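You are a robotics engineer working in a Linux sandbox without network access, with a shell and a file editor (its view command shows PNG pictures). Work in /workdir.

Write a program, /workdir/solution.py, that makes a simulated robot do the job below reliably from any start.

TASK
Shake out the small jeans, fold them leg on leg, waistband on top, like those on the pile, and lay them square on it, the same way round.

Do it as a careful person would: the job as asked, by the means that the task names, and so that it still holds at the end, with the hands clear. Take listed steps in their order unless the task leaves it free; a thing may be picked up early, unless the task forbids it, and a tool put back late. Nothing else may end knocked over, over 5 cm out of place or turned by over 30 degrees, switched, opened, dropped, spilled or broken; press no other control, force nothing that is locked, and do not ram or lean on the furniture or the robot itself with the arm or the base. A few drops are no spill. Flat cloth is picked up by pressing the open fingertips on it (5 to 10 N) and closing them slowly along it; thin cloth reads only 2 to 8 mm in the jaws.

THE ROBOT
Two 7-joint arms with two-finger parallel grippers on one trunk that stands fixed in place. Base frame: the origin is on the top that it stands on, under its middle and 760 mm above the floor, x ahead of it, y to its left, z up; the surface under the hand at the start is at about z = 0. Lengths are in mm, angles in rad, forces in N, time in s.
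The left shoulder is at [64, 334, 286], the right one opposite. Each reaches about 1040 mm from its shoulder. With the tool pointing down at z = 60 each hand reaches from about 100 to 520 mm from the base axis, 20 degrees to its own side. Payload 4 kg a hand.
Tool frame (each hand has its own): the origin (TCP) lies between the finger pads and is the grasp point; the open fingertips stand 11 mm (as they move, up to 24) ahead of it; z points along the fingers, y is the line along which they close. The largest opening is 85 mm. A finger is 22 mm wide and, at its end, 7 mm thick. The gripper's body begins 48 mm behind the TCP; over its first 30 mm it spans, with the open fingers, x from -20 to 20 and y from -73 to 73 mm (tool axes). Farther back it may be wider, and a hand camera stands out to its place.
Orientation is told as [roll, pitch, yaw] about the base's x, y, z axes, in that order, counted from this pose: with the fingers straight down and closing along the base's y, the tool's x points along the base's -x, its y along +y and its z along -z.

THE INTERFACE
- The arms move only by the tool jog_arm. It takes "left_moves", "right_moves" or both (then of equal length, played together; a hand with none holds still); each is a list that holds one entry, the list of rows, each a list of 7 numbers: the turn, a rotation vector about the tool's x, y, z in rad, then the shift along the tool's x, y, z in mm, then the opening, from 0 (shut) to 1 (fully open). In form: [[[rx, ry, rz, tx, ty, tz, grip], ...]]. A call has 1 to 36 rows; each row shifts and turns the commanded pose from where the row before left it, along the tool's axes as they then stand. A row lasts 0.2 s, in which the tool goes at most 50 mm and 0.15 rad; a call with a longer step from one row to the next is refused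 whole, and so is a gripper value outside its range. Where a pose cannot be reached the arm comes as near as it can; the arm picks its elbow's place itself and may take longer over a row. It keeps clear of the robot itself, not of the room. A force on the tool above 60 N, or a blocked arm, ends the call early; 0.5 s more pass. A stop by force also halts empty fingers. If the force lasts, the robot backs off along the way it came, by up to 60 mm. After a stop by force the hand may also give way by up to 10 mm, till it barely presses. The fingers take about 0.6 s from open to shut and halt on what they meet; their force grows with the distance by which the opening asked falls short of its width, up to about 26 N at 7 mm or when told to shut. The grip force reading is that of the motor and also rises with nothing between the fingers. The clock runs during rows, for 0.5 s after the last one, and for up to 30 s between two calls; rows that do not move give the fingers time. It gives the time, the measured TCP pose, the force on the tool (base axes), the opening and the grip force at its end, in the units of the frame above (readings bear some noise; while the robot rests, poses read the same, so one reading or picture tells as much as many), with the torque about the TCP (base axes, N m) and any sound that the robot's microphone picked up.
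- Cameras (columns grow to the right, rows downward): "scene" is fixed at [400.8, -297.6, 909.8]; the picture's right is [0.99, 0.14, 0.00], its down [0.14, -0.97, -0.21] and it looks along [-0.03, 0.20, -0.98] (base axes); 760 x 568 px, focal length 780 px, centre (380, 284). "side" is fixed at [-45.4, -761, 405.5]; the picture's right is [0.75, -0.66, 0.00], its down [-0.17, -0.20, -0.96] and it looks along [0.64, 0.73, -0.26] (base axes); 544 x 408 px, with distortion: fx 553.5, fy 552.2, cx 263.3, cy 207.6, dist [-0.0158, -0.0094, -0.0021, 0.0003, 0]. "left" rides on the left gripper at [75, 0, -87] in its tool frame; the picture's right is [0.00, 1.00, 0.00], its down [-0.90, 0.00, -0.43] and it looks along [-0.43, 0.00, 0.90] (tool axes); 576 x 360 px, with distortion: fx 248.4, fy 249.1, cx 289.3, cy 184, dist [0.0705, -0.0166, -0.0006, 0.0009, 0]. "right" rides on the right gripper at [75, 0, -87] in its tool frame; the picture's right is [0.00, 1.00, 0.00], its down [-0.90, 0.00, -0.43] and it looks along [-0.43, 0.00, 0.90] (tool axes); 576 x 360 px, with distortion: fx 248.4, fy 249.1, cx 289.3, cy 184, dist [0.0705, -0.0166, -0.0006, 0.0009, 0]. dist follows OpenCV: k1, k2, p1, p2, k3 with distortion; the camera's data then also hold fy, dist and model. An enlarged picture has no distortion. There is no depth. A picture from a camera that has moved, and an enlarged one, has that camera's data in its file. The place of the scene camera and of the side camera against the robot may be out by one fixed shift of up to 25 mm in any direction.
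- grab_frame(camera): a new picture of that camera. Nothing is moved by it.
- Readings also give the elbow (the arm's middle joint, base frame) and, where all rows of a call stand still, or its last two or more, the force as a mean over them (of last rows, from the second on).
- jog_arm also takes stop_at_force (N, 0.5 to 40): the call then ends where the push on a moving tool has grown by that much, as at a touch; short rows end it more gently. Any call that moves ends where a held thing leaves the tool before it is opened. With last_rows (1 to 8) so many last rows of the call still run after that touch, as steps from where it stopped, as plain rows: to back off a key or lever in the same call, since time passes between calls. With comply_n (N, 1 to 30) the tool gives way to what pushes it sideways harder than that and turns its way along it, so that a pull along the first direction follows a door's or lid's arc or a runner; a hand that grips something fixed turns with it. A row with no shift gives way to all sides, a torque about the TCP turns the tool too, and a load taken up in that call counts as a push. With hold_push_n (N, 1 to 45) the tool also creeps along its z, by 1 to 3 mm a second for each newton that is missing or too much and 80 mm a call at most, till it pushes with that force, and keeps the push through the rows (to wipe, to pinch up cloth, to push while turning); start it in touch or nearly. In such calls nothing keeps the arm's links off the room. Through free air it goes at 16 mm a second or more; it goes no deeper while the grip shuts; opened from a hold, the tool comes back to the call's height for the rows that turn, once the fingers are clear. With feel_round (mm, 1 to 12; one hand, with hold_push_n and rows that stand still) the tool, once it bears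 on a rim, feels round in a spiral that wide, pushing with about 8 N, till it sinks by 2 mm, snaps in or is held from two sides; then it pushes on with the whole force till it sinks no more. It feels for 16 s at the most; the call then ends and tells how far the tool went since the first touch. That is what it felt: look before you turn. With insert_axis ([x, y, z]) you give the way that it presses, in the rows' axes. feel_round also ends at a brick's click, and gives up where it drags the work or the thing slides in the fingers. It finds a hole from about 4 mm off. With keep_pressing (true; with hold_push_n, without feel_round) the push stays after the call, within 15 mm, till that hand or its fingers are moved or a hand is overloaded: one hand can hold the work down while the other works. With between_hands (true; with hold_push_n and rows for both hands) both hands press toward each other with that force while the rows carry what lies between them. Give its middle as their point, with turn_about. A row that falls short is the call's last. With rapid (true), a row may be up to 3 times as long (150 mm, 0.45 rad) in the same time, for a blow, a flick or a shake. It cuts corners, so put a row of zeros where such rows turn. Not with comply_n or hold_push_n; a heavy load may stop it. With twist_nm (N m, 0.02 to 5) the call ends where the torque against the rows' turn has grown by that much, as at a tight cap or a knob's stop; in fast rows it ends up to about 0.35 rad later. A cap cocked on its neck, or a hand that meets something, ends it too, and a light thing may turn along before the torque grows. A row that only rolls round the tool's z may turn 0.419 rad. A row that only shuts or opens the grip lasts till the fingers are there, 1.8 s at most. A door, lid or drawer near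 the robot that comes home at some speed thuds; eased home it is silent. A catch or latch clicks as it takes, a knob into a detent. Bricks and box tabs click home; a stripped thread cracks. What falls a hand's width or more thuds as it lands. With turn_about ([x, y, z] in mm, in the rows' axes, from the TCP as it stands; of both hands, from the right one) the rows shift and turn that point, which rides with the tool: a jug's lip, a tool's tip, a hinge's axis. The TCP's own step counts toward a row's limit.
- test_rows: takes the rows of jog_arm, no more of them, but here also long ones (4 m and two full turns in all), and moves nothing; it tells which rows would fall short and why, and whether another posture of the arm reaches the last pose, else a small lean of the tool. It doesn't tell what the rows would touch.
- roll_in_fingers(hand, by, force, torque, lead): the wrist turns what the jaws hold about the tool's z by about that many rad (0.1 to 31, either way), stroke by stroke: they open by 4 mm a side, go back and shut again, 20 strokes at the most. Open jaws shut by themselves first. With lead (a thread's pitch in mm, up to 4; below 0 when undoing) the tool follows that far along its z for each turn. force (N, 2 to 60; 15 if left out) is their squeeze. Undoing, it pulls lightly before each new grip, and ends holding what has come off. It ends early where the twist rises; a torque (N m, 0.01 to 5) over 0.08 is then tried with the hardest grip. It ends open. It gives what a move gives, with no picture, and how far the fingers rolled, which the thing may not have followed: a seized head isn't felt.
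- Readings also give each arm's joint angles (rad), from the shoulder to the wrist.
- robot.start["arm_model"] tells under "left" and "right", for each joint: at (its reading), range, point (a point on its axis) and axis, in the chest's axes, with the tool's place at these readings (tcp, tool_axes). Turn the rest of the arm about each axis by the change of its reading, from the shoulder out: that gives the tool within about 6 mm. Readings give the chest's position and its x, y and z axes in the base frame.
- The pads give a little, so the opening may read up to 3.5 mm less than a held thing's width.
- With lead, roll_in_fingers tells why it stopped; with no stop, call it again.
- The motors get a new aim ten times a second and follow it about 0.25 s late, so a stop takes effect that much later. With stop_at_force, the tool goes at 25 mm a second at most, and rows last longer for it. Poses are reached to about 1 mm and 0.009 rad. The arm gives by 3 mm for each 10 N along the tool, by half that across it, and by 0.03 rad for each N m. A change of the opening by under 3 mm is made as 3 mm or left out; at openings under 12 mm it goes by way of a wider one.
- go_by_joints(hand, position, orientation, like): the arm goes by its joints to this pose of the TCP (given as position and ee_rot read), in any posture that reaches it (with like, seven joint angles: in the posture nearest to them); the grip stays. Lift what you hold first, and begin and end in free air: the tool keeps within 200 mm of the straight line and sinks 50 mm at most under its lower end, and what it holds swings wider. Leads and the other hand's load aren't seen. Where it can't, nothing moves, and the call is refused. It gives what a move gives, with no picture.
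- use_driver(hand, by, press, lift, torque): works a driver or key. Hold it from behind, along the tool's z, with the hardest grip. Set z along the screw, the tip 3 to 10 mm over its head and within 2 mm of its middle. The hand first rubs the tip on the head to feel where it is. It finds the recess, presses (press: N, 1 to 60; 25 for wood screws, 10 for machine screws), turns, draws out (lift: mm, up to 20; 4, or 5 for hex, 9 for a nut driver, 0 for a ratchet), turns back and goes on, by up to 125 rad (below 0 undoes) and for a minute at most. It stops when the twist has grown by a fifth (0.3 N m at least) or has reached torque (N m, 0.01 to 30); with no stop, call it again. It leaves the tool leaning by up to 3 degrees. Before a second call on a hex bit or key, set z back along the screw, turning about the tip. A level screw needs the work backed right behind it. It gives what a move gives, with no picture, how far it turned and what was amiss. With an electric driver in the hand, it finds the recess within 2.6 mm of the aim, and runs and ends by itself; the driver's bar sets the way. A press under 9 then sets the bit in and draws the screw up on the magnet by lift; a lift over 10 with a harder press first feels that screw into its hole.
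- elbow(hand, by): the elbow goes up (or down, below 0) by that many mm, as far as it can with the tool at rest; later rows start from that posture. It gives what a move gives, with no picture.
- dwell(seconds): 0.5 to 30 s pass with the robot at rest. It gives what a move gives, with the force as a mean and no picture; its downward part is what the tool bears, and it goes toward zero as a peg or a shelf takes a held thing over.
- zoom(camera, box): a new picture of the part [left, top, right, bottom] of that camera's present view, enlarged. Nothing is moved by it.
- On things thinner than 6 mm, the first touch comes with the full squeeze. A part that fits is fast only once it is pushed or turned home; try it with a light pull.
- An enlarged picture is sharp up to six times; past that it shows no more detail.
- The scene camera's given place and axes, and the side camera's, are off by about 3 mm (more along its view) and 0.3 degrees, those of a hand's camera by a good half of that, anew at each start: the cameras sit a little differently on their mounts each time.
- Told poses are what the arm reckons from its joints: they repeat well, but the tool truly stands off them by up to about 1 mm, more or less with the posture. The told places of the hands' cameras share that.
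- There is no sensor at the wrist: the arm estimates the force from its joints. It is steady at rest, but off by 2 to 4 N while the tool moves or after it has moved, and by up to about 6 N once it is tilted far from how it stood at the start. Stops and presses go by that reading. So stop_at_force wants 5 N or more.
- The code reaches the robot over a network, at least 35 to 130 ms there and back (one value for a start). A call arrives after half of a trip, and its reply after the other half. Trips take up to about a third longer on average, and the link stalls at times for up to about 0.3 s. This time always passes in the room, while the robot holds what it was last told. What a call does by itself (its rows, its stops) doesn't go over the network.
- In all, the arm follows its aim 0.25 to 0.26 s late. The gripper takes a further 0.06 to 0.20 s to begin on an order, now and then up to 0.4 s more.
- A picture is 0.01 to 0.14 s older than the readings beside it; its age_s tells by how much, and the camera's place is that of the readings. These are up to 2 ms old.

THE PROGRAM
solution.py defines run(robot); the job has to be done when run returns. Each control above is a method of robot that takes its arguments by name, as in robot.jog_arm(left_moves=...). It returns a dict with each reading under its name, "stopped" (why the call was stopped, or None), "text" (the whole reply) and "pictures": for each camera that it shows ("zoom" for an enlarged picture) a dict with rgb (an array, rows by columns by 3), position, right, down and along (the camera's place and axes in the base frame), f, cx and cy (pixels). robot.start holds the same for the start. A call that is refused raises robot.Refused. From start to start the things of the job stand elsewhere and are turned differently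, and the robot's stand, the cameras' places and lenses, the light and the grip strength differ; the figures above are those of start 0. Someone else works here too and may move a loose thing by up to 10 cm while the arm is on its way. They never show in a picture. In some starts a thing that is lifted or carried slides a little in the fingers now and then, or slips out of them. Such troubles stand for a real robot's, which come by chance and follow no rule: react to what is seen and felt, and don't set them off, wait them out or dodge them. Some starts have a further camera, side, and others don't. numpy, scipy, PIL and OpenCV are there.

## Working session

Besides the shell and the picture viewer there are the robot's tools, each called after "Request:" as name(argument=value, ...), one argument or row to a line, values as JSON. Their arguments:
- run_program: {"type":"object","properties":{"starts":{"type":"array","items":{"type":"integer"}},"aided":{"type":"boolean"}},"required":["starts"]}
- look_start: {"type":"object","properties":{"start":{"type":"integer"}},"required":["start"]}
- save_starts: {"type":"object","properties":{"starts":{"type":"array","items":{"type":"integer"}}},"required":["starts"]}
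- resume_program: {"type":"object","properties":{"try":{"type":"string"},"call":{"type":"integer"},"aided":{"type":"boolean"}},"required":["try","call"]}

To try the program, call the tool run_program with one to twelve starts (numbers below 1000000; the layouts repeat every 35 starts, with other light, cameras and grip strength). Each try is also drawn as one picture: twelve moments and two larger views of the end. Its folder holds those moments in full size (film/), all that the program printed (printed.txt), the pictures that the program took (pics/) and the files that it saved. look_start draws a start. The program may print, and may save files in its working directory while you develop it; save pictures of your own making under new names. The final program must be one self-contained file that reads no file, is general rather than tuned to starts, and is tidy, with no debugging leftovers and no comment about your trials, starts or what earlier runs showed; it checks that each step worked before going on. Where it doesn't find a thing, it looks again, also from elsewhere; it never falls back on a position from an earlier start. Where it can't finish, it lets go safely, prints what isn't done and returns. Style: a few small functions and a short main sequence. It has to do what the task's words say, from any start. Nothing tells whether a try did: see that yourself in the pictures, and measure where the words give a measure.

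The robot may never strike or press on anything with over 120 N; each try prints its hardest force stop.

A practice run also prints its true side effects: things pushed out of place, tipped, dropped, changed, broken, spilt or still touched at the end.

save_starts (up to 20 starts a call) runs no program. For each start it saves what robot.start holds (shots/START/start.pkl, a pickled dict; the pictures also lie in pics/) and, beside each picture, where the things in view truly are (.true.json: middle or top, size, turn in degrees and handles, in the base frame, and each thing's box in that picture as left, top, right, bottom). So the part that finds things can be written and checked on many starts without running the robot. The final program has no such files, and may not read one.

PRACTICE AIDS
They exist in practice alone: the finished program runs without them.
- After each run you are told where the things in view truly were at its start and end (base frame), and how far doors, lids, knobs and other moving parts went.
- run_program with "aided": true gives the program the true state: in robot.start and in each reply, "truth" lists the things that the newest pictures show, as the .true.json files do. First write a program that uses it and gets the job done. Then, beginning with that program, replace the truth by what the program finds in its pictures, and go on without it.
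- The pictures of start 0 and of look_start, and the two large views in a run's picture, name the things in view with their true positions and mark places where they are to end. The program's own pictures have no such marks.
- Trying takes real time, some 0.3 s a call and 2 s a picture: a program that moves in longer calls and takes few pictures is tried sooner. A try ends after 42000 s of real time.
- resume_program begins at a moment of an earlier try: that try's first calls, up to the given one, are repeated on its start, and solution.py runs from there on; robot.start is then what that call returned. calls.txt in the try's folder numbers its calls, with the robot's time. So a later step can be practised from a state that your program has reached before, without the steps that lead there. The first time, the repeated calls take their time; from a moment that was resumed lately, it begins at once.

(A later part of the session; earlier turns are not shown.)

```bash
cd /workdir && ls -la . src tools && cat src/a_arms.py
```

```text
.:
total 88
drwxr-xr-x   9 agent agent  4096 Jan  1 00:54 .
drwxr-xr-x  22 root  root   4096 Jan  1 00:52 ..
drwxr-xr-x   2 agent agent  4096 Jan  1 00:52 pics
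drwxr-xr-x 144 agent agent  4096 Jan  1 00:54 runs
drwxr-xr-x  40 agent agent  4096 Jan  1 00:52 shots
-rw-r--r--   1 agent agent 53076 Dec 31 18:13 solution.py
drwxr-xr-x   2 agent agent  4096 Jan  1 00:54 src
drwxr-xr-x   3 agent agent  4096 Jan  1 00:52 start0
drwxr-xr-x   4 agent agent  4096 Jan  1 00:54 tools
drwxr-xr-x   2 agent agent  4096 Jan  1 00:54 viz

src:
total 72
drwxr-xr-x 2 agent agent  4096 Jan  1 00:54 .
drwxr-xr-x 9 agent agent  4096 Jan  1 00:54 ..
-rw-r--r-- 1 agent agent 15180 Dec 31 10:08 a_arms.py
-rw-r--r-- 1 agent agent  8800 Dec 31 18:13 b_vision.py
-rw-r--r-- 1 agent agent 24409 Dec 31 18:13 c_task.py
-rw-r--r-- 1 agent agent  3777 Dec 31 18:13 d_dev.py
-rw-r--r-- 1 agent agent   163 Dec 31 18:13 e_vary.py
-rw-r--r-- 1 agent agent  1188 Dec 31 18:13 patch.py

tools:
total 136
drwxr-xr-x 4 agent agent  4096 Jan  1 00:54 .
drwxr-xr-x 9 agent agent  4096 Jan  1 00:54 ..
drwxr-xr-x 2 agent agent  4096 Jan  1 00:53 __pycache__
-rw-r--r-- 1 agent agent  1201 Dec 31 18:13 build.py
-rwxr-xr-x 1 agent agent    49 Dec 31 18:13 build.sh
-rw-r--r-- 1 agent agent 16637 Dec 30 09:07 core.py
-rw-r--r-- 1 agent agent 16637 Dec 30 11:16 core9.py
-rw-r--r-- 1 agent agent  1725 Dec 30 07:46 dev.py
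-rw-r--r-- 1 agent agent  2737 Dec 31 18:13 dry.py
-rw-r--r-- 1 agent agent  1591 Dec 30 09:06 dry1.py
-rw-r--r-- 1 agent agent  3581 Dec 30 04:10 ex.py
-rw-r--r-- 1 agent agent  1341 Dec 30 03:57 kin.py
-rw-r--r-- 1 agent agent  1516 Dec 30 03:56 lib.py
-rw-r--r-- 1 agent agent  7128 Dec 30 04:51 mo.py
-rw-r--r-- 1 agent agent  2369 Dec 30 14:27 mock.py
drwxr-xr-x 2 agent agent  4096 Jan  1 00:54 old
-rw-r--r-- 1 agent agent   451 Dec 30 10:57 ov.py
-rw-r--r-- 1 agent agent   424 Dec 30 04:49 runmock.py
-rw-r--r-- 1 agent agent   843 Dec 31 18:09 sheet.py
-rw-r--r-- 1 agent agent  6490 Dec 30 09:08 steps.py
-rw-r--r-- 1 agent agent  4797 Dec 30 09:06 steps8.py
-rw-r--r-- 1 agent agent  1089 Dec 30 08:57 tagged.py
-rw-r--r-- 1 agent agent  1639 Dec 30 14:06 tg.py
"""Shakes out a pair of jeans, folds them leg on leg and stacks them on the pile."""
import re
from collections import namedtuple
from contextlib import suppress
from functools import partial

import cv2
import numpy as np
from scipy.optimize import minimize
from scipy.spatial.transform import Rotation

HANDS = ('left', 'right')
SIDE = {'left': 1, 'right': -1}
SHOULDER = {h: np.array([60., 330 * SIDE[h], 286]) for h in HANDS}
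UPPER_ARM, FOREARM, TOOL = 421., 314., 330.
ELBOW_ROOM = {'left': 185, 'right': 70}  # how far an elbow may swing out behind its shoulder
POSTS = np.array([[0, 0, 45, 2000], [60, 330, 52, 330], [60, -330, 52, 330]])  # x, y, radius, height
RADII = np.array([25, 38, 38, 48, 30, 50, 48, 45, 45, 50, 50])  # balls along an arm, from the fingers on
DOWN = np.diag([-1., 1, -1])
UP = np.array([0, 0, 1.])
X, Y = np.eye(2)
UPRIGHT = np.zeros(2)
FULL = 85.
LEANS = np.array([(x, y) for x in np.arange(-10, 11) for y in np.arange(-10, 11) if np.hypot(x, y) < 10.5]) * .2

# A pose of a hand. at: the point between the fingertips; yaw: heading of its camera side; lean: level
# vector toward which the fingers are tipped, by its length in rad; gap: opening. None is "as before".
Pose = namedtuple('Pose', 'at yaw lean gap', defaults=(None,) * 4)


class Trouble(Exception):
    """A step did not work."""


def check(condition, trouble):
    if not condition:
        raise Trouble(trouble)


# ---------------------------------------------------------------- geometry

def unit(angle):
    return np.stack([np.cos(angle), np.sin(angle)], -1)


def heading(v):
    return np.arctan2(v[..., 1], v[..., 0])


def wrap(angle):
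    return (angle + np.pi) % (2 * np.pi) - np.pi


def norm(v):
    return np.linalg.norm(v, axis=-1, keepdims=True) + 1e-9


def distance(a, b):
    return np.linalg.norm(a - b, axis=-1)


def toward(a, b):
    return (b - a) / norm(b - a)


def dot(a, b):
    return (a * b).sum(-1, keepdims=True)


def left_of(v):
    return np.stack([-v[..., 1], v[..., 0]], -1)


def raised(xy, z=0.):
    xy = np.asarray(xy, float)
    return np.concatenate([xy, np.broadcast_to(z, xy[..., :1].shape)], -1)


def tool_axes(yaw, lean):
    """The tool's x and z axes."""
    tilt = norm(lean)
    way, ahead = raised(lean / tilt), raised(unit(yaw))
    x = ahead + dot(ahead, way) * ((np.cos(tilt) - 1) * way + np.sin(tilt) * UP)
    return x, np.sin(tilt) * way - np.cos(tilt) * UP


def rotation(yaw, lean):
    x, z = tool_axes(yaw, lean)
    return Rotation.from_matrix(np.stack([x, np.cross(z, x), z], -1))


def outward(hand, at):
    return heading(at[..., :2] - SHOULDER[hand][:2])


# ---------------------------------------------------------------- arm model

def tip_reach(gap):
    """How far the fingertips stand ahead of the TCP."""
    return 11 + 57 * (np.sqrt(1 - (gap / 114 - .1045) ** 2) - .7675)


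def tcp(pose):
    return pose.at - tip_reach(pose.gap) * tool_axes(pose.yaw, pose.lean)[1]


def posture(hand, at, yaw, lean):
    """Balls that stand for the arm, and the summed squares of how far (mm) it is past its limits."""
    x, z = tool_axes(yaw, lean)
    y = np.cross(z, x)
    wrist = at - TOOL * z
    far = norm(wrist - SHOULDER[hand])
    way = (wrist - SHOULDER[hand]) / far
    side = np.cross(UP, way)
    off_axis = norm(side) * far
    side = side / norm(side)
    along = np.clip((far ** 2 + UPPER_ARM ** 2 - FOREARM ** 2) / (2 * far), -UPPER_ARM, UPPER_ARM)
    elbow = SHOULDER[hand] + along * way + np.sqrt(UPPER_ARM ** 2 - along ** 2) * np.cross(way, side)
    fore = (wrist - elbow) / norm(wrist - elbow)
    hinge = np.cross(fore, z)
    bend = np.arctan2(norm(hinge), dot(fore, z))
    roll = np.arctan2(norm(np.cross(side, hinge)), dot(side, hinge))
    spin = np.arctan2(norm(np.cross(y, hinge)), -dot(y, hinge))
    balls = np.stack([at - 30 * z, at - 85 * z + 35 * y, at - 85 * z - 35 * y, at - 170 * z, at - 108 * z + 75 * x,
                      at - 230 * z + 20 * x, wrist, wrist - 105 * fore, wrist - 210 * fore, elbow,
                      (elbow + SHOULDER[hand]) / 2], -2)
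    aside = distance(balls[..., :8, None, :2], POSTS[:, :2])
    above = np.maximum(balls[..., :8, None, 2] - POSTS[:, 3], 0)
    into_posts = RADII[:8, None] + POSTS[:, 2] + 28 - np.hypot(aside, above)
    behind = dot(elbow - SHOULDER[hand], np.cross(UP, side))
    excess = np.concatenate([
        far - 700, 275 - far, 130 - off_axis, -wrist[..., :1], behind - ELBOW_ROOM[hand], 300 * (bend - 1.85),
        300 * (.4 - bend), 300 * (roll - 2.1), 300 * (spin - 2.5), RADII[1:] + 8 - balls[..., 1:, 2],
        into_posts.max(-1)], -1)
    return balls, (np.maximum(excess, 0) ** 2).sum(-1)


def crowding(one, other):
    """The same measure for two arms that come too near each other."""
    gaps = distance(one[..., :, None, :], other[..., None, :, :]) - RADII[:, None] - RADII
    return (np.maximum(25 - gaps, 0) ** 2).sum((-1, -2))


def cheapest_chain(costs, first):
    """One of LEANS for each row of costs, so that costs and changes of lean are least in all."""
    change = 1500 * ((LEANS[:, None] - LEANS) ** 2).sum(-1)
    totals = [1500 * ((LEANS - first) ** 2).sum(-1) + costs[0]]
    for cost in costs[1:]:
        totals.append((totals[-1] + change).min(1) + cost)
    chain = [totals[-1].argmin()]
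    for total in totals[-2::-1]:
        chain.append((total + change[chain[-1]]).argmin())
    return LEANS[chain[::-1]]


def settle_leans(at, yaw, wish, first, exact):
    """Leans along both hands' paths: smooth, near those wished, reachable and clear of each other."""
    probes = np.concatenate([np.zeros((1, 4)), 1e-5 * np.eye(4)]).reshape(5, 2, 1, 2)
    weight = np.full(wish.shape, 120.)
    weight[exact, -1] = 2e4

    def strain(lean):
        arms = [posture(h, at[i], yaw[i], lean[..., i, :, :]) for i, h in enumerate(HANDS)]
        return arms[0][1] + arms[1][1] + crowding(arms[0][0], arms[1][0])

    def cost(flat):
        lean = flat.reshape(wish.shape)
        bad = strain(lean + probes)
        steps = np.diff(lean, axis=1, prepend=first[:, None])
        slope = (bad[1:] - bad[0]).reshape(2, 2, -1).transpose(0, 2, 1) / 1e-5
        slope += 2 * weight * (lean - wish) - 2 * 1500 * np.diff(steps, axis=1, append=0)
        return bad[0].sum() + (weight * (lean - wish) ** 2).sum() + 1500 * (steps ** 2).sum(), slope.ravel()

    def refined(guess):
        fit = minimize(cost, guess.ravel(), jac=True, method='L-BFGS-B', options={'maxiter': 70, 'ftol': 1e-5})
        lean = fit.x.reshape(wish.shape)
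        lean[exact, -1] = wish[exact, -1]
        return lean, np.sqrt(strain(lean).max())

    best = refined(wish + (first - wish[:, 0])[:, None] * np.linspace(1, 0, wish.shape[1] + 1)[1:, None])
    if best[1] < 12:
        return best
    guess = best[0].copy()
    for i in (0, 1, 0):
        other = posture(HANDS[1 - i], at[1 - i], yaw[1 - i], guess[1 - i])[0]
        balls, bad = posture(HANDS[i], at[i][:, None], yaw[i][:, None] + 0 * LEANS[:, 0], LEANS)
        off = (weight[i][:, None] * (LEANS - wish[i][:, None]) ** 2).sum(-1)
        guess[i] = cheapest_chain(bad + crowding(balls, other[:, None]) + off, first[i])
    return min(best, refined(guess), key=lambda found: found[1])


def pinch_poses(spots, z, wishes, slope=0):
    """Easiest poses at height z. spots: hand -> (place, line of closing), a line that rises by slope."""
    tilt, side = (grid.reshape(-1, 1) for grid in np.meshgrid(np.radians(np.arange(-48., 61, 3)), (1, -1)))
    poses, balls, cost = {}, [], 0
    for hand, (xy, across) in spots.items():
        ahead = side * left_of(across)
        twist, lean = wrap(heading(ahead) - outward(hand, xy)), tilt * ahead + slope * across
        yaw = outward(hand, xy) + twist
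        arm, bad = posture(hand, np.array([[raised(xy, z)], [raised(xy, z + 100)]]), yaw, lean)
        cost = np.add.outer(cost, bad.sum(0) + 60 * distance(lean, wishes.get(hand, UPRIGHT)) ** 2 + 20 * twist ** 2)
        poses[hand] = [Pose(xy, *pair) for pair in zip(yaw, lean)]
        balls.append(arm[0])
    if len(spots) == 2:
        cost = cost + 2 * crowding(balls[0][:, None], balls[1])
    return {hand: poses[hand][n] for hand, n in zip(spots, np.unravel_index(cost.argmin(), cost.shape))}


def eased(hand, pose, other=np.inf):
    """The pose with the least change of lean that brings it within easy reach and clear of the other arm's balls."""
    leans = pose.lean + LEANS / 2
    balls, cost = posture(hand, pose.at, np.full(len(leans), pose.yaw), leans)
    cost += 400 * distance(leans, pose.lean) ** 2 + crowding(balls, other + 0 * balls[0])
    return pose._replace(lean=leans[cost.argmin()])


def look_pose(hand, xy, z=450):
    """A pose whose camera looks down on xy."""
    return eased(hand, Pose(raised(xy - 56 * X, z), 0., .18 * X, FULL))


# ---------------------------------------------------------------- motion

class Arms:
    """Moves the hands and keeps the latest readings."""

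    def __init__(self, robot):
        self.robot, self.now = robot, robot.start
        self.gap = {h: FULL for h in HANDS}

    def turn(self, hand):
        return Rotation.from_matrix(Rotation.from_euler('xyz', self.now[hand + '_ee_rot']).as_matrix() @ DOWN)

    def pose(self, hand):
        x, _, z = self.turn(hand).as_matrix().T
        at = self.now[hand + '_position'] + tip_reach(self.gap[hand]) * z
        lean = z[:2] / norm(z[:2]) * np.arccos(np.clip(-z[2], -1, 1))
        yaw = heading(Rotation.from_rotvec(raised(left_of(lean))).apply(x))
        return Pose(at, outward(hand, at) + wrap(yaw - outward(hand, at)), lean, self.gap[hand])

    def shifted(self, hand, by):
        return Pose(self.pose(hand).at + by)

    def holds(self, hand):
        return self.gap[hand] == 0 and self.now[hand + '_grip_width'] > 1

    def picture(self, hand):
        return self.robot.grab_frame(camera=hand)['pictures'][hand]

    def rows(self, hand, path):
        at, turn, rows = self.now[hand + '_position'], self.turn(hand), []
        for pose in path:
            then = rotation(pose.yaw, pose.lean)
            rows.append([*(turn.inv() * then).as_rotvec().tolist(), *turn.inv().apply(tcp(pose) - at).tolist(),
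                         float(pose.gap / FULL)])
            at, turn = tcp(pose), then
        return [rows]

    def play(self, paths, **options):
        """Runs paths (hand: list of poses, one a row). Goes on where only a fold has slipped from a grip."""
        holding = [h for h in HANDS if self.holds(h)]
        for _ in range(8):
            self.now = self.robot.jog_arm(**{h + '_moves': self.rows(h, paths[h][:36]) for h in paths}, **options)
            stop = self.now['stopped']
            slip = re.search(r'row (\d+).*left the tool', stop or '')
            done = max(int(slip[1]) - 2, 0) if slip else 36
            self.gap.update({h: paths[h][:max(done, 1)][-1].gap for h in paths})
            check(slip or not stop, stop)
            check(all(self.holds(h) or self.gap[h] for h in holding), 'the jeans slipped from a hand')
            if not slip and 'hold_push_n' not in options:
                short = max(distance(self.pose(h).at, paths[h][:36][-1].at) for h in paths)
                check(short < 35, 'a hand did not get to its place')
            paths = {h: path[done:] for h, path in paths.items()}
            if not any(paths.values()):
                return
        raise Trouble('the jeans keep slipping')

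    def rest(self, rows, hands=HANDS, **options):
        self.play({h: [self.pose(h)] * rows for h in hands}, **options)

    def plan(self, exact, keys):
        """Close-set poses of both hands through their key poses, as rows of seven numbers."""
        lines = [[np.hstack(self.pose(h))] for h in HANDS]
        for n in range(max(map(len, keys.values()))):
            for hand, line in zip(HANDS, lines):
                key = (keys.get(hand, [])[n:] or [Pose()])[0]
                line.append(np.hstack([old if new is None else new for old, new in zip(np.split(line[-1], [3, 4, 6]), key)]))
        lines = np.array(lines)
        steps = np.diff(lines, axis=1)
        counts = np.ceil(np.maximum(norm(steps[..., :3]) / 60, norm(steps[..., 3:6]) / .25).max(0)[:, 0]).astype(int)
        fine = np.concatenate([lines[:, n, None] + steps[:, n, None] * np.arange(1, c + 1)[:, None] / c
                               for n, c in enumerate(counts)], 1)
        exact = np.array([exact or h not in keys for h in HANDS])
        fine[..., 4:6], self.strain = settle_leans(fine[..., :3], fine[..., 3], fine[..., 4:6], lines[:, 0, 4:6], exact)
        check(self.strain < 50, 'there is no clear way for the arms')
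        return np.concatenate([lines[:, :1], fine], 1)

    def move(self, speed=220, exact=False, **keys):
        """Moves the hands through their key poses at up to speed mm/s; exact keeps the last lean as given."""
        fine = self.plan(exact, keys)
        steps = np.diff(fine, axis=1)
        turns = np.array([(r[:-1].inv() * r[1:]).magnitude() for r in (rotation(f[:, 3], f[:, 4:6]) for f in fine)])
        shifts = norm(steps[..., :3])[..., 0] + 24 * turns
        rows = np.max([shifts / (speed / 5), turns / max(.13, speed / 1750), np.abs(steps[..., 6]) / 25], (0, 1))
        clock = np.r_[0, np.cumsum(rows + 1e-6)]
        ticks = np.linspace(0, clock[-1], int(np.ceil(clock[-1])) + 1)[1:]
        paths = {}
        for hand, line in zip(HANDS, fine):
            if hand in keys or np.abs(line - line[0]).max() > .06:
                table = np.stack([np.interp(ticks, clock, column) for column in line.T], 1)
                paths[hand] = [Pose(r[:3], r[3], r[4:6], r[6]) for r in table]
        self.play(paths, rapid=True)

    def raise_elbow(self, hand):
        """Brings an elbow that has drifted sideways back to the top, where the arm model has it."""
        top, elbow = posture(hand, *self.pose(hand)[:3])[0][9], self.now[hand + '_elbow']
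        if distance(top, elbow) > 80:
            with suppress(self.robot.Refused):
                self.now = self.robot.elbow(hand=hand, by=float(max(top[2] - elbow[2], 0) + 20))

    def swing(self, hand, pose):
        """Goes to a pose by the joints, into the posture that the arm model expects."""
        pose = pose._replace(gap=self.gap[hand])
        way = outward(hand, posture(hand, *pose[:3])[0][6])
        euler = Rotation.from_matrix(rotation(pose.yaw, pose.lean).as_matrix() @ DOWN).as_euler('xyz')
        like = SIDE[hand] * np.array([-way, 0, 0, 0, 0, 0, way - pose.yaw]) + [0, 0, 0, 1.6, 0, 1.2, 0]
        self.now = self.robot.go_by_joints(hand=hand, position=tcp(pose).tolist(), orientation=euler.tolist(),
                                           like=like.tolist())

    def look(self, z=450, **spots):
        """Pictures taken from above the given spots."""
        for hand, xy in spots.items():
            pose = look_pose(hand, xy, z)
            try:
                if distance(self.pose(hand).at, pose.at) > 10:
                    self.swing(hand, pose)
            except self.robot.Refused:
                self.move(400, True, **{h: [look_pose(h, spots[h], z)] for h in spots})
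        return [self.picture(h) for h in spots]
```

```bash
cd /workdir && cat src/c_task.py
```

```text
# ---------------------------------------------------------------- handling cloth

PUSH = 7
LEFT_REACH = -468  # the least y at which the left hand can lay cloth down
WORKING_TIME = 900  # no new attempt is begun after that many seconds
PILE_SIDES = {'right': -Y, 'far': X, 'left': Y, 'near': -X}  # in the pile's own axes
HIP = 105  # how far below the waistband the far half is taken to be folded over


def touch(arms, spots, gap, wishes=None, z=4, slope=0):
    """Presses open fingertips on the cloth. spots: hand -> (place, line of closing)."""
    poses = pinch_poses(spots, z, wishes or {}, slope)
    arms.move(480, True, **{h: [p._replace(at=raised(p.at, z + 100), gap=gap)] for h, p in poses.items()})
    arms.move(240, True, **{h: [Pose(raised(p.at, z + 2 + 11 * np.sin(norm(p.lean))))] for h, p in poses.items()})
    arms.rest(4, spots, hold_push_n=PUSH)


def pinch(arms, edges, gap, inset, one_sided=False, wishes=None, z=4):
    """Pinches cloth by its edges (hand -> point, way into the cloth). One-sided, the inner finger keeps its place."""
    touch(arms, {h: (at + inset * way, way) for h, (at, way) in edges.items()}, gap, wishes, z)
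    gaps = np.r_[np.linspace(gap, 0, int(np.ceil(gap / 7)) + 1)[1:], 0, 0]
    shifts = one_sided * (gap - np.maximum(gaps, 6)) / 2
    arms.play({h: [arms.pose(h)._replace(at=arms.pose(h).at + shift * raised(way), gap=g) for g, shift in zip(gaps, shifts)]
               for h, (_, way) in edges.items()}, hold_push_n=PUSH)


def lift_clear(arms, hands):
    arms.move(300, **{h: [arms.shifted(h, 50 * UP), arms.shifted(h, 110 * UP)._replace(gap=FULL)] for h in hands})


def release(arms, hands):
    arms.play({h: [arms.pose(h)._replace(gap=50)] for h in hands})
    lift_clear(arms, hands)


def stroke_out(arms, ways, gap, length):
    """Lets go of edges that curl up into the jaws: the finger behind stays put, then strokes them out along the ways."""
    arms.play({h: [arms.pose(h)._replace(gap=14)] for h in ways})
    keys = {}
    for hand, way in ways.items():
        line = arms.turn(hand).apply((0, 1, 0))
        aside = raised((gap / 2 - 7) * abs(line[:2] @ way) * way, (gap / 2 + 7) * abs(line[2]))
        keys[hand] = [arms.shifted(hand, aside)._replace(gap=gap), arms.shifted(hand, aside + raised(length * way))]
    arms.move(70, **keys)
    lift_clear(arms, ways)


def beyond(pile, points):
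    """How far points lie outside the pile."""
    return (np.abs((points - pile.centre) @ pile_axes(pile).T) - pile.half).max(-1)


def clear_inset(pile, edges, gap, inset):
    """An inset, no less than the one given, at which the open fingers miss the pile."""
    insets = np.arange(inset, inset + 60, 3)
    clear = np.all([beyond(pile, at + insets[:, None] * way) > gap / 2 + 35 for at, way in edges.values()], 0)
    check(clear.any(), 'the jeans lie against the pile')
    return insets[clear][0]


def take(arms, pile, find, gap, inset, one_sided=False, z=4):
    """Pinches the edges that find() gives and lifts them a little; after a miss, looks again and pinches deeper."""
    for deeper in (0, 8, 16):
        edges = find(arms, pile)
        pinch(arms, edges, gap, clear_inset(pile, edges, gap, inset + deeper), one_sided, z=z)
        if all(map(arms.holds, edges)):
            try:
                return arms.move(240, **{h: [arms.shifted(h, 40 * UP)] for h in edges})
            except Trouble as trouble:
                print('Pinching again:', trouble)
        release(arms, edges)
    raise Trouble('the fingers do not catch the cloth')


def park(arms):
    for hand in HANDS:
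        with suppress(arms.robot.Refused):
            arms.swing(hand, look_pose(hand, np.array([450, 330 * SIDE[hand]])))


def put_down(arms, pile):
    """Trails whatever hangs from the hands along the free part of the table, lets go and takes the hands away."""
    hanging = [h for h in HANDS if arms.holds(h) and arms.pose(h).at[2] > 100]
    start, end = pile.centre[1] - 230, max(pile.centre[1] - 720, -430)
    keys = {h: [look_pose(h, np.array([450, (start + end) / 2 + 520 * SIDE[h]]))] for h in HANDS}
    for hand in hanging:
        x = lane(pile) + (105 * SIDE[hand] if len(hanging) == 2 else 30)
        height = max(arms.pose(hand).at[2], 300)
        keys[hand] = [Pose((x, start, height), None, UPRIGHT), Pose((x, start - 130, height * .8)), Pose((x, end, 50))]
    with suppress(Trouble, arms.robot.Refused):
        if hanging:
            arms.move(260, **keys)
    with suppress(Trouble, arms.robot.Refused):
        arms.play({h: [arms.pose(h)._replace(gap=FULL)] * 2 for h in HANDS})
        low = {h: [arms.shifted(h, 130 * UP)] for h in HANDS if arms.pose(h).at[2] < 200}
        if low:
            arms.move(240, **low)
    park(arms)


# ---------------------------------------------------------------- looking

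def above(pile):
    """The spot from which the left hand sees the pile best."""
    return np.maximum(pile.centre + 50 * X, (340, -np.inf))


def find_pile(arms, spots):
    """Looks for the pile from the given spots in turn, then closely from above it."""
    for spot in spots:
        picture, = arms.look(left=np.array(spot))
        pile = pile_in(picture)
        if pile:
            picture, = arms.look(360, left=above(pile))
            pile = pile_in(picture)
        if pile:
            turned = stitching(picture, pile, 1) > 2 * max(stitching(picture, pile, -1), .04)
            return pile._replace(along=-pile.along) if turned else pile
    raise Trouble('the pile is not in sight')


def follow_pile(arms, pile):
    """The pile as it stands now."""
    seen = pile_in(arms.look(360, left=above(pile))[0]) or pile
    return seen._replace(along=seen.along * np.sign(seen.along @ pile.along))


def lane(pile):
    """The x of the line beside the pile along which the jeans are laid out."""
    return min(pile.centre[0] + 125, 400)


def look_along(arms, pile, x):
    """Both hands' pictures of the table beside the pile, along the line at x."""
    return arms.look(left=np.array([x + 35, pile.centre[1] - 250]), right=np.array([x + 35, pile.centre[1] - 740]))


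def scan(arms, pile, z=6, x=None):
    """The jeans as they lie along the lane, or along another x."""
    return denim_in(look_along(arms, pile, x or lane(pile)), z, pile)[0]


def find_loose_end(arms, pile):
    tip, way = loose_end(scan(arms, pile, 15, max(scan(arms, pile)[:, 0].mean(), 350)))
    arms.look(left=np.array([450, max(tip[1], 0) + 330]))
    return {'right': (tip + 25 * way, left_of(unit(outward('right', tip))))}


def find_tail(arms, pile, spot):
    end, way = leg_end(denim_in(arms.look(left=spot), 6, pile)[0], Y)
    check(end[1] > arms.pose('right').at[1] + 180, 'no leg trails on the table')
    return {'left': (end, -way)}


def find_waist(arms, pile):
    points = scan(arms, pile)
    normal, near, far = waist_edge(points, Y)
    check(220 < distance(near, far) < 278 and straight(points, near, far), 'the waistband does not lie open')
    inward = 38 * toward(near, far)
    return {'right': (near + inward, -normal), 'left': (far - inward, -normal)}


def find_hems(arms, pile):
    points = scan(arms, pile)
    depth = points[:, 1].max() - points[:, 1]
    band = points[(depth > 150) & (depth < 230), 0]
    check(len(band) and np.ptp(band) > 170, 'the legs do not lie side by side')
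    side = np.sign(points[:, 0] - (band.min() + band.max()) / 2)
    ends = {h: leg_end(points[(side == SIDE[h]) & (depth < 300)], Y) for h in HANDS}
    check(abs(ends['left'][0] - ends['right'][0])[1] < 120, 'the legs do not lie side by side')
    return {h: (end, -way) for h, (end, way) in ends.items()}


def lies_flat(points):
    """Whether a patch has the length and, all along, the width of jeans that lie open, waist toward the pile."""
    normal, near, far = waist_edge(points, Y)
    depth = ((near + far) / 2 - points) @ normal
    least = {30: 243, 100: 278, 160: 284, 380: 267, 460: 244, 540: 220, 620: 160}
    widths = np.array([(np.abs(depth - station - .5) < 10).sum() * CELL ** 2 / 20 for station in least])
    return (672 < depth.max() < 745 and 244 < distance(near, far) < 280 and straight(points, near, far)
            and all(widths > list(least.values())))


def find_fold(arms, pile):
    """For each hand, a point on the outer seam of the far leg and its match on the near leg."""
    points = scan(arms, pile)
    check(lies_flat(points), 'the jeans do not lie flat')
    normal, near, far = waist_edge(points, Y)
    middle, across = (near + far) / 2, left_of(-normal)
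    goal, start = middle - HIP * normal + spans(points, middle, -normal, [HIP]).T * across
    near_hem, far_hem = (points[np.argmax(points @ (side * across - normal))] for side in (-1, 1))
    hem = far_hem + 25 * toward(far_hem, start)
    return {'left': (start, goal), 'right': (hem, goal + distance(start, hem) * toward(goal, near_hem))}


def find_strip(arms, pile):
    """The middles of the waistband and of the hems, once the jeans are folded leg on leg."""
    points = scan(arms, pile, 10)
    waist, hem = (leg_end(points, way)[0] for way in (Y, -Y))
    check(665 < distance(waist, hem) < 760, 'the legs do not lie on each other')
    edges = spans(points, waist, toward(waist, hem), np.arange(20, 660, 20))
    check(np.ptp(edges) < 212, 'the legs do not lie on each other')
    return waist, hem


def overhang(arms, pile, side):
    """Looks down one side of the pile: the point where cloth sticks out most, by how much, and the picture."""
    way = side @ pile_axes(pile)
    spot = pile.centre + (side * pile.half + (60 * abs(side[1]), 0)) @ pile_axes(pile)
    picture, = arms.look(400, left=np.maximum(spot, (220, -np.inf)))
    points = min(denim_in([picture], PILE_TOP + 25), key=lambda patch: distance(patch.mean(0), pile.centre))
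    out = (points - pile.centre) @ way - abs(side @ pile.half)
    return points[out > out.max() - 6].mean(0), out.max(), picture


# ---------------------------------------------------------------- the steps

def past_shoulder(y, z):
    """The least x at which the right hand gets past its own shoulder."""
    x0, y0, _ = SHOULDER['right']
    return x0 + np.sqrt(max(min(z / 2, 310) ** 2 - (y - y0) ** 2, 0))


def sway(arms):
    """Swings both hands to and fro."""
    rest = {h: arms.pose(h) for h in HANDS}
    rows = [rest]
    for offset in [(0, -135, 0), (0, 0, 0)] * 4:
        row = {h: pose._replace(at=pose.at + offset) for h, pose in rest.items()}
        for hand, other in (HANDS[::-1], HANDS) * any(offset):
            row[hand] = eased(hand, row[hand], posture(other, *row[other][:3])[0])
        for hand, last in rows[-1].items():
            step = row[hand].lean - last.lean
            row[hand] = row[hand]._replace(lean=last.lean + step * min(1, .42 / norm(step)[0]))
        rows.append(row)
    arms.play({h: [row[h] for row in rows[1:]] for h in HANDS}, rapid=True)


def flick(arms):
    """Snaps the cloth up and down from the wrists."""
    rows = {}
    for hand in HANDS:
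        rest = arms.pose(hand)
        lean = rest.lean * (1 + .22 / norm(rest.lean))
        rise = TOOL * (tool_axes(rest.yaw, lean)[1] - tool_axes(rest.yaw, rest.lean)[1])
        rows[hand] = [rest._replace(at=rest.at + rise, lean=lean), rest] * 6
    arms.play(rows, rapid=True)


def shake_and_lay(arms, pile, half, length, start, lower=20):
    """Shakes the jeans, which hang that long, with the hands side by side; lays them along the lane from y = start on.

    High up, the hands tip about the edge that they hold, and the left one stays that much lower.
    A dip onto the table stops the swinging.
    """
    def along_lane(hand, y, z, tip):
        yaw = np.pi * np.round(arms.pose(hand).yaw / np.pi)
        at = np.array([max(lane(pile), past_shoulder(y, z) + half) + half * SIDE[hand], y, z])
        if hand == 'right':
            return Pose(at, yaw, 1.1 * tip * Y - .35 * (1 - tip) * (z > 100) * X)
        return Pose(at - lower * tip * UP, yaw + .45 * tip, 1.6 * tip * unit(.45 - np.pi / 2))

    def through(speed, *places):
        arms.move(speed, **{h: [along_lane(h, *place) for place in places] for h in HANDS})

    check(all(map(arms.holds, HANDS)), 'the jeans slipped from a hand')
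    beside, end = pile.centre[1] - 105, max(start - length - 15, LEFT_REACH)
    top = length + PILE_TOP * (start > beside)
    arms.move(350, **{h: [arms.shifted(h, 100 * UP * (arms.pose(h).at[2] < 200)), along_lane(h, beside, length + 95, 1),
                          along_lane(h, max(start, beside), length + 95, 1)] for h in HANDS})
    sway(arms)
    flick(arms)
    through(220, (start, top - 90, 1))
    arms.rest(3)
    through(120, (start, top + 45, 1))
    bend, last = np.array([start - 165, top - 75, .6]), np.array([end + 60, max(length - start + end + 70, 60), 0])
    for path in ([(start - 70, top - 5, .87), bend, (bend + last) / 2 * (1, 1, .5)], [last, (end, 12, 0)]):
        through(220, *path)
        arms.raise_elbow('right')


def open_waist(arms, pile):
    """Trails the jeans from one end, takes the leg that hung lowest as well, and lays them out by these two."""
    take(arms, pile, find_loose_end, 60, 0, z=8)
    y = min(-420, pile.centre[1] - 560)
    spot = np.array([480, y + 300])
    for height in (1065, 765):
        top = np.array([410, y + 480, height])
        way = outward('right', top)
        arms.move(400, right=[arms.shifted('right', 160 * UP * (height > 1000)), Pose(top, way, 1.9 * unit(way))],
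                  left=[Pose(), look_pose('left', np.array([450, 400]))])
        arms.rest(3, ['right'])
        arms.move(200, right=[Pose(top - (0, 130, 50)), Pose(top - (0, 480, 235), 0., 1.42 * unit(-.7))],
                  left=[Pose(), look_pose('left', spot)])
        with suppress(Trouble):
            take(arms, pile, partial(find_tail, spot=spot), 50, 125)
        if arms.holds('left') or not arms.holds('right'):
            break
    arms.move(350, right=[Pose((540, y + 190, 770), 0., 1.3 * X)], left=[arms.shifted('left', raised(60 * Y, 170))])
    shake_and_lay(arms, pile, 130, 625, pile.centre[1] - 160, 70)
    release(arms, HANDS)


def draw_on(arms, pile, length):
    """Presses a finger on each leg and slides the jeans away from the pile."""
    legs = np.vstack(denim_in(look_along(arms, pile, lane(pile)), 6))
    touch(arms, {'right': (astride(legs, np.array([lane(pile), LEFT_REACH + 22])), X)}, FULL)
    now = arms.pose('right')
    steps = np.linspace(0, length, int(length / 20) + 2)[1:]
    arms.play({'right': [now._replace(at=now.at - (0, y, 0)) for y in steps]}, hold_push_n=10)
    lift_clear(arms, ['right'])


def lay_by_hems(arms, pile):
    """Lays the jeans out with the waistband beside the pile. One hand draws them on where two cannot reach."""
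    take(arms, pile, find_hems, 44, 9, one_sided=True)
    short = max(LEFT_REACH + 830 - pile.centre[1], 0)
    shake_and_lay(arms, pile, 75 if short > 30 else 105, 690, pile.centre[1] - 125 + short)
    stroke_out(arms, {h: -Y for h in HANDS}, 40, 30)
    if short > 30:
        draw_on(arms, pile, short)


def shake_out(arms, pile):
    """Shakes the jeans by the waistband, which untwists the legs, then by the hems, until they lie flat."""
    for _ in range(3):
        take(arms, pile, find_waist, 50, 23)
        shake_and_lay(arms, pile, distance(*(arms.pose(h).at for h in HANDS)) / 2 - 2, 660, pile.centre[1] - 135)
        release(arms, HANDS)
        lay_by_hems(arms, pile)
        if lies_flat(scan(arms, pile)):
            return
        print('Shaking again: the jeans do not lie flat')
    raise Trouble('the jeans do not come to lie flat')


def fold_legs(arms, pile):
    """Turns the far leg over onto the near one."""
    ends = {}

    def edges(*_):
        ends.update(find_fold(arms, pile))
        return {h: (start, toward(start, goal)) for h, (start, goal) in ends.items()}

    take(arms, pile, edges, 44, 9, one_sided=True)
    keys = {}
    for hand, (edge, goal) in ends.items():
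        way, start = toward(edge, goal), arms.pose(hand).at[:2]
        end = goal - ((start - edge) @ way - {'left': 12, 'right': 4}[hand]) * way
        reach = distance(start, goal) / 2
        keys[hand] = [Pose(raised(start + .7 * reach * way, .8 * reach - 10)),
                      Pose(raised(end - .7 * reach * way, .8 * reach + 5), None, UPRIGHT), Pose(raised(end, 18))]
    arms.move(160, **keys)
    stroke_out(arms, {h: toward(*ends[h]) for h in HANDS}, 40, 28)


def lift_strip(arms, pile):
    """Takes the folded jeans by both ends, through all layers.

    Tells their length, the way from hems to waistband, how far from its end each hand holds them, and how it pinched.
    """
    lean = -np.clip((distance(pile.centre, SHOULDER['right'][:2]) - 580) / 330, 0, .7) * X
    for hem_inset in (32, 55, 72):
        waist, hem = find_strip(arms, pile)
        way = toward(hem, waist)
        inset = {'left': clear_inset(pile, {'left': (waist, -way)}, 80, 52), 'right': hem_inset}
        pinch(arms, {'left': (waist - inset['left'] * way, -way), 'right': (hem + hem_inset * way, way)}, 80, 0, True,
              {'right': lean}, 8)
        pinched = {h: arms.pose(h) for h in HANDS}
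        if all(map(arms.holds, HANDS)):
            arms.move(240, **{h: [arms.shifted(h, raised(-SIDE[h] * 150 * way, 200))] for h in HANDS})
            if not left_behind(arms.picture('right'), hem, way) and arms.now['left_grip_width'] > 5.8:
                return distance(waist, hem), way, {h: inset[h] + 40 for h in HANDS}, pinched
            arms.move(200, **{h: [pose._replace(at=pose.at + 15 * UP)] for h, pose in pinched.items()})
        print('Pinching again: the fingers have not caught all layers')
        stroke_out(arms, {h: SIDE[h] * way for h in HANDS}, 45, 60)
    raise Trouble('the fingers do not catch both legs')


def on_pile(pile, x, y, z):
    return raised(pile.centre + (x, y) @ pile_axes(pile), PILE_TOP + z)


def stack(arms, pile, length, way, held, pinched):
    """Lowers the middle of the strip onto the pile, then folds the hems in and the waistband over them."""
    def hanging(hand, reach, drop=0):
        """Where a hand holds its half of the strip over the pile, reach away from the strip's middle."""
        return on_pile(pile, 12 + SIDE[hand] * reach, -2 - drift[hand], height[hand] - drop)

    slack = {'left': 375 - held['left'], 'right': length - 385 - held['right']}
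    reach = {h: 48 * np.arcsinh(slack[h] / 48) for h in HANDS}
    height = {h: np.hypot(slack[h], 48) - 48 for h in HANDS}
    turn = wrap(heading(pile.along) - heading(way))
    lean = {h: norm(pinched[h].lean) * unit(heading(pinched[h].lean) + turn) for h in HANDS}
    middle, drift = sum(arms.pose(h).at[:2] for h in HANDS) / 2, dict.fromkeys(HANDS, 0)
    arms.move(240, **{h: [Pose(raised(middle + SIDE[h] * reach[h] * way, height[h] + 115)),
                          Pose(raised((middle + pile.centre) / 2 + SIDE[h] * reach[h] * unit(heading(way) + turn / 2),
                                      height[h] + 115), pinched[h].yaw + turn / 2),
                          Pose(hanging(h, reach[h], -37), pinched[h].yaw + turn, lean[h])] for h in HANDS})
    drift = {h: 40 * (arms.pose(h).lean - lean[h]) @ left_of(pile.along) for h in HANDS}
    arms.play({h: [arms.pose(h)._replace(at=hanging(h, reach[h], -37))] * 5 for h in HANDS})
    arms.move(120, left=[Pose(hanging('left', reach['left'])), Pose(hanging('left', 185, 75))],
              right=[Pose(hanging('right', reach['right'])), Pose(hanging('right', reach['right'], 65))])
    arms.move(140, right=[Pose(on_pile(pile, length - 656 - held['right'], -2, 26))])
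    stroke_out(arms, {'right': pile.along}, 40, 80)
    arms.move(400, right=[look_pose('right', pile.centre + 60 * X - 290 * Y)])
    arms.move(140, left=[Pose(on_pile(pile, 100, -7, height['left'] - 50)), Pose(on_pile(pile, held['left'] - 129, -10, 38))])
    stroke_out(arms, {'left': -pile.along}, 60, 78)


def iron(arms, pile, x):
    """Pins the top layer down at x with one finger, while the other strokes it toward the waistband."""
    touch(arms, {'left': (on_pile(pile, x, -5, 0)[:2], -pile.along)}, 8, z=PILE_TOP + 18, slope=.17)
    pinned, line = arms.pose('left'), arms.turn('left').apply((0, 1, 0))
    line *= np.sign(line[2])
    arms.play({'left': [pinned._replace(at=pinned.at + (gap - 8) / 2 * line, gap=gap) for gap in np.linspace(15, FULL, 8)]})
    lift_clear(arms, ['left'])


def press(arms, pile, x):
    """Presses the top layer down across the pile at x."""
    touch(arms, {'left': (on_pile(pile, x, -5, 0)[:2], left_of(pile.along))}, 70, z=PILE_TOP + 30)
    lift_clear(arms, ['left'])


def nudge(arms, pile, side, tip, out):
    """Pushes cloth that sticks out at tip back over one side of the pile, with the flanks of the open fingers."""
    way = side @ pile_axes(pile)
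    aside = np.clip((tip - pile.centre) @ left_of(way), *np.array([-1, 1]) * (abs(side[::-1] @ pile.half) - 58))
    edge = pile.centre + (abs(side @ pile.half) + 11) * way + aside * left_of(way)
    pose = pinch_poses({'left': (edge + (out + 16) * way, left_of(way))}, PILE_TOP, {'left': -.1 * way})['left']
    check(norm(pose.lean) < .45, 'the hand does not reach that side of the pile')
    arms.move(480, True, left=[pose._replace(at=raised(pose.at, PILE_TOP + 110), gap=FULL)])
    arms.move(240, True, left=[Pose(raised(pose.at, PILE_TOP + 8))])
    arms.move(50, True, left=[Pose(raised(edge, PILE_TOP + 8))])
    arms.move(240, left=[arms.shifted('left', raised(25 * way)), arms.shifted('left', raised(25 * way, 110))])


def tidy(arms, pile):
    """Strokes the waistband flat and pushes in what sticks out, until the jeans lie smooth and square."""
    iron(arms, pile, 10)
    iron(arms, pile, -35)
    press(arms, pile, -105)
    for _ in range(3):
        seen = {name: overhang(arms, pile, side) for name, side in PILE_SIDES.items()}
        worst = max(seen, key=lambda name: seen[name][1])
        tip, out, _ = seen[worst]
        check(out < 50, 'the jeans hang over the pile')
        if out > 14:
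            nudge(arms, pile, PILE_SIDES[worst], tip, out)
        elif rumpled(seen['right'][2], pile) > .5:
            iron(arms, pile, -20)
        else:
            return
    raise Trouble('the jeans do not lie smooth and square')


def loosen(arms, pile):
    """Lifts the jeans by their top layer, off the pile if they lie there, and trails them out so that they fall open."""
    for gap in (35, 50, 70):
        try:
            points = scan(arms, pile)
            check(len(points) * CELL ** 2 > 30000, 'the jeans lie on the pile')
            end, way = leg_end(points, Y)
            spot, z = end - clear_inset(pile, {'left': (end, -way)}, gap, 40) * way + 25 * left_of(way), 8
            arms.look(right=np.array([450, min(spot[1] - 450, -330)]))
        except Trouble:
            spot, way, z = on_pile(pile, gap - 85, 0, 0)[:2], pile.along, PILE_TOP + 22
        with suppress(Trouble):
            pinch(arms, {'left': (spot, way)}, gap, 0, z=z)
            check(arms.holds('left'), 'the fingers do not catch the cloth')
            arms.move(300, left=[arms.shifted('left', 150 * UP), Pose((430, pile.centre[1] - 150, 850), 0.)],
                      right=[look_pose('right', np.array([450, pile.centre[1] - 740]))])
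            return put_down(arms, pile)
        put_down(arms, pile)


def fold_and_stack(arms, pile):
    open_waist(arms, pile)
    shake_out(arms, pile)
    fold_legs(arms, pile)
    pile = follow_pile(arms, pile)
    stack(arms, pile, *lift_strip(arms, pile))
    tidy(arms, pile)


def run(robot):
    arms = Arms(robot)
    try:
        park(arms)
        pile = find_pile(arms, [(450, 330), (500, 80), (450, 550)])
        check(abs(pile.along[1]) < .5, 'both hands cannot reach a free stretch of table beside the pile')
    except (Trouble, robot.Refused) as trouble:
        return print('Not done, the jeans are not folded:', trouble)
    for attempt in range(8):
        try:
            if attempt:
                loosen(arms, pile)
            fold_and_stack(arms, pile)
            return print('Done: the jeans lie folded on the pile.')
        except (Trouble, robot.Refused) as trouble:
            print('This attempt failed:', trouble)
            put_down(arms, pile)
        if arms.now['time_s'] > WORKING_TIME:
            break
    print('Not done: the jeans do not lie neatly folded on the pile.')
```

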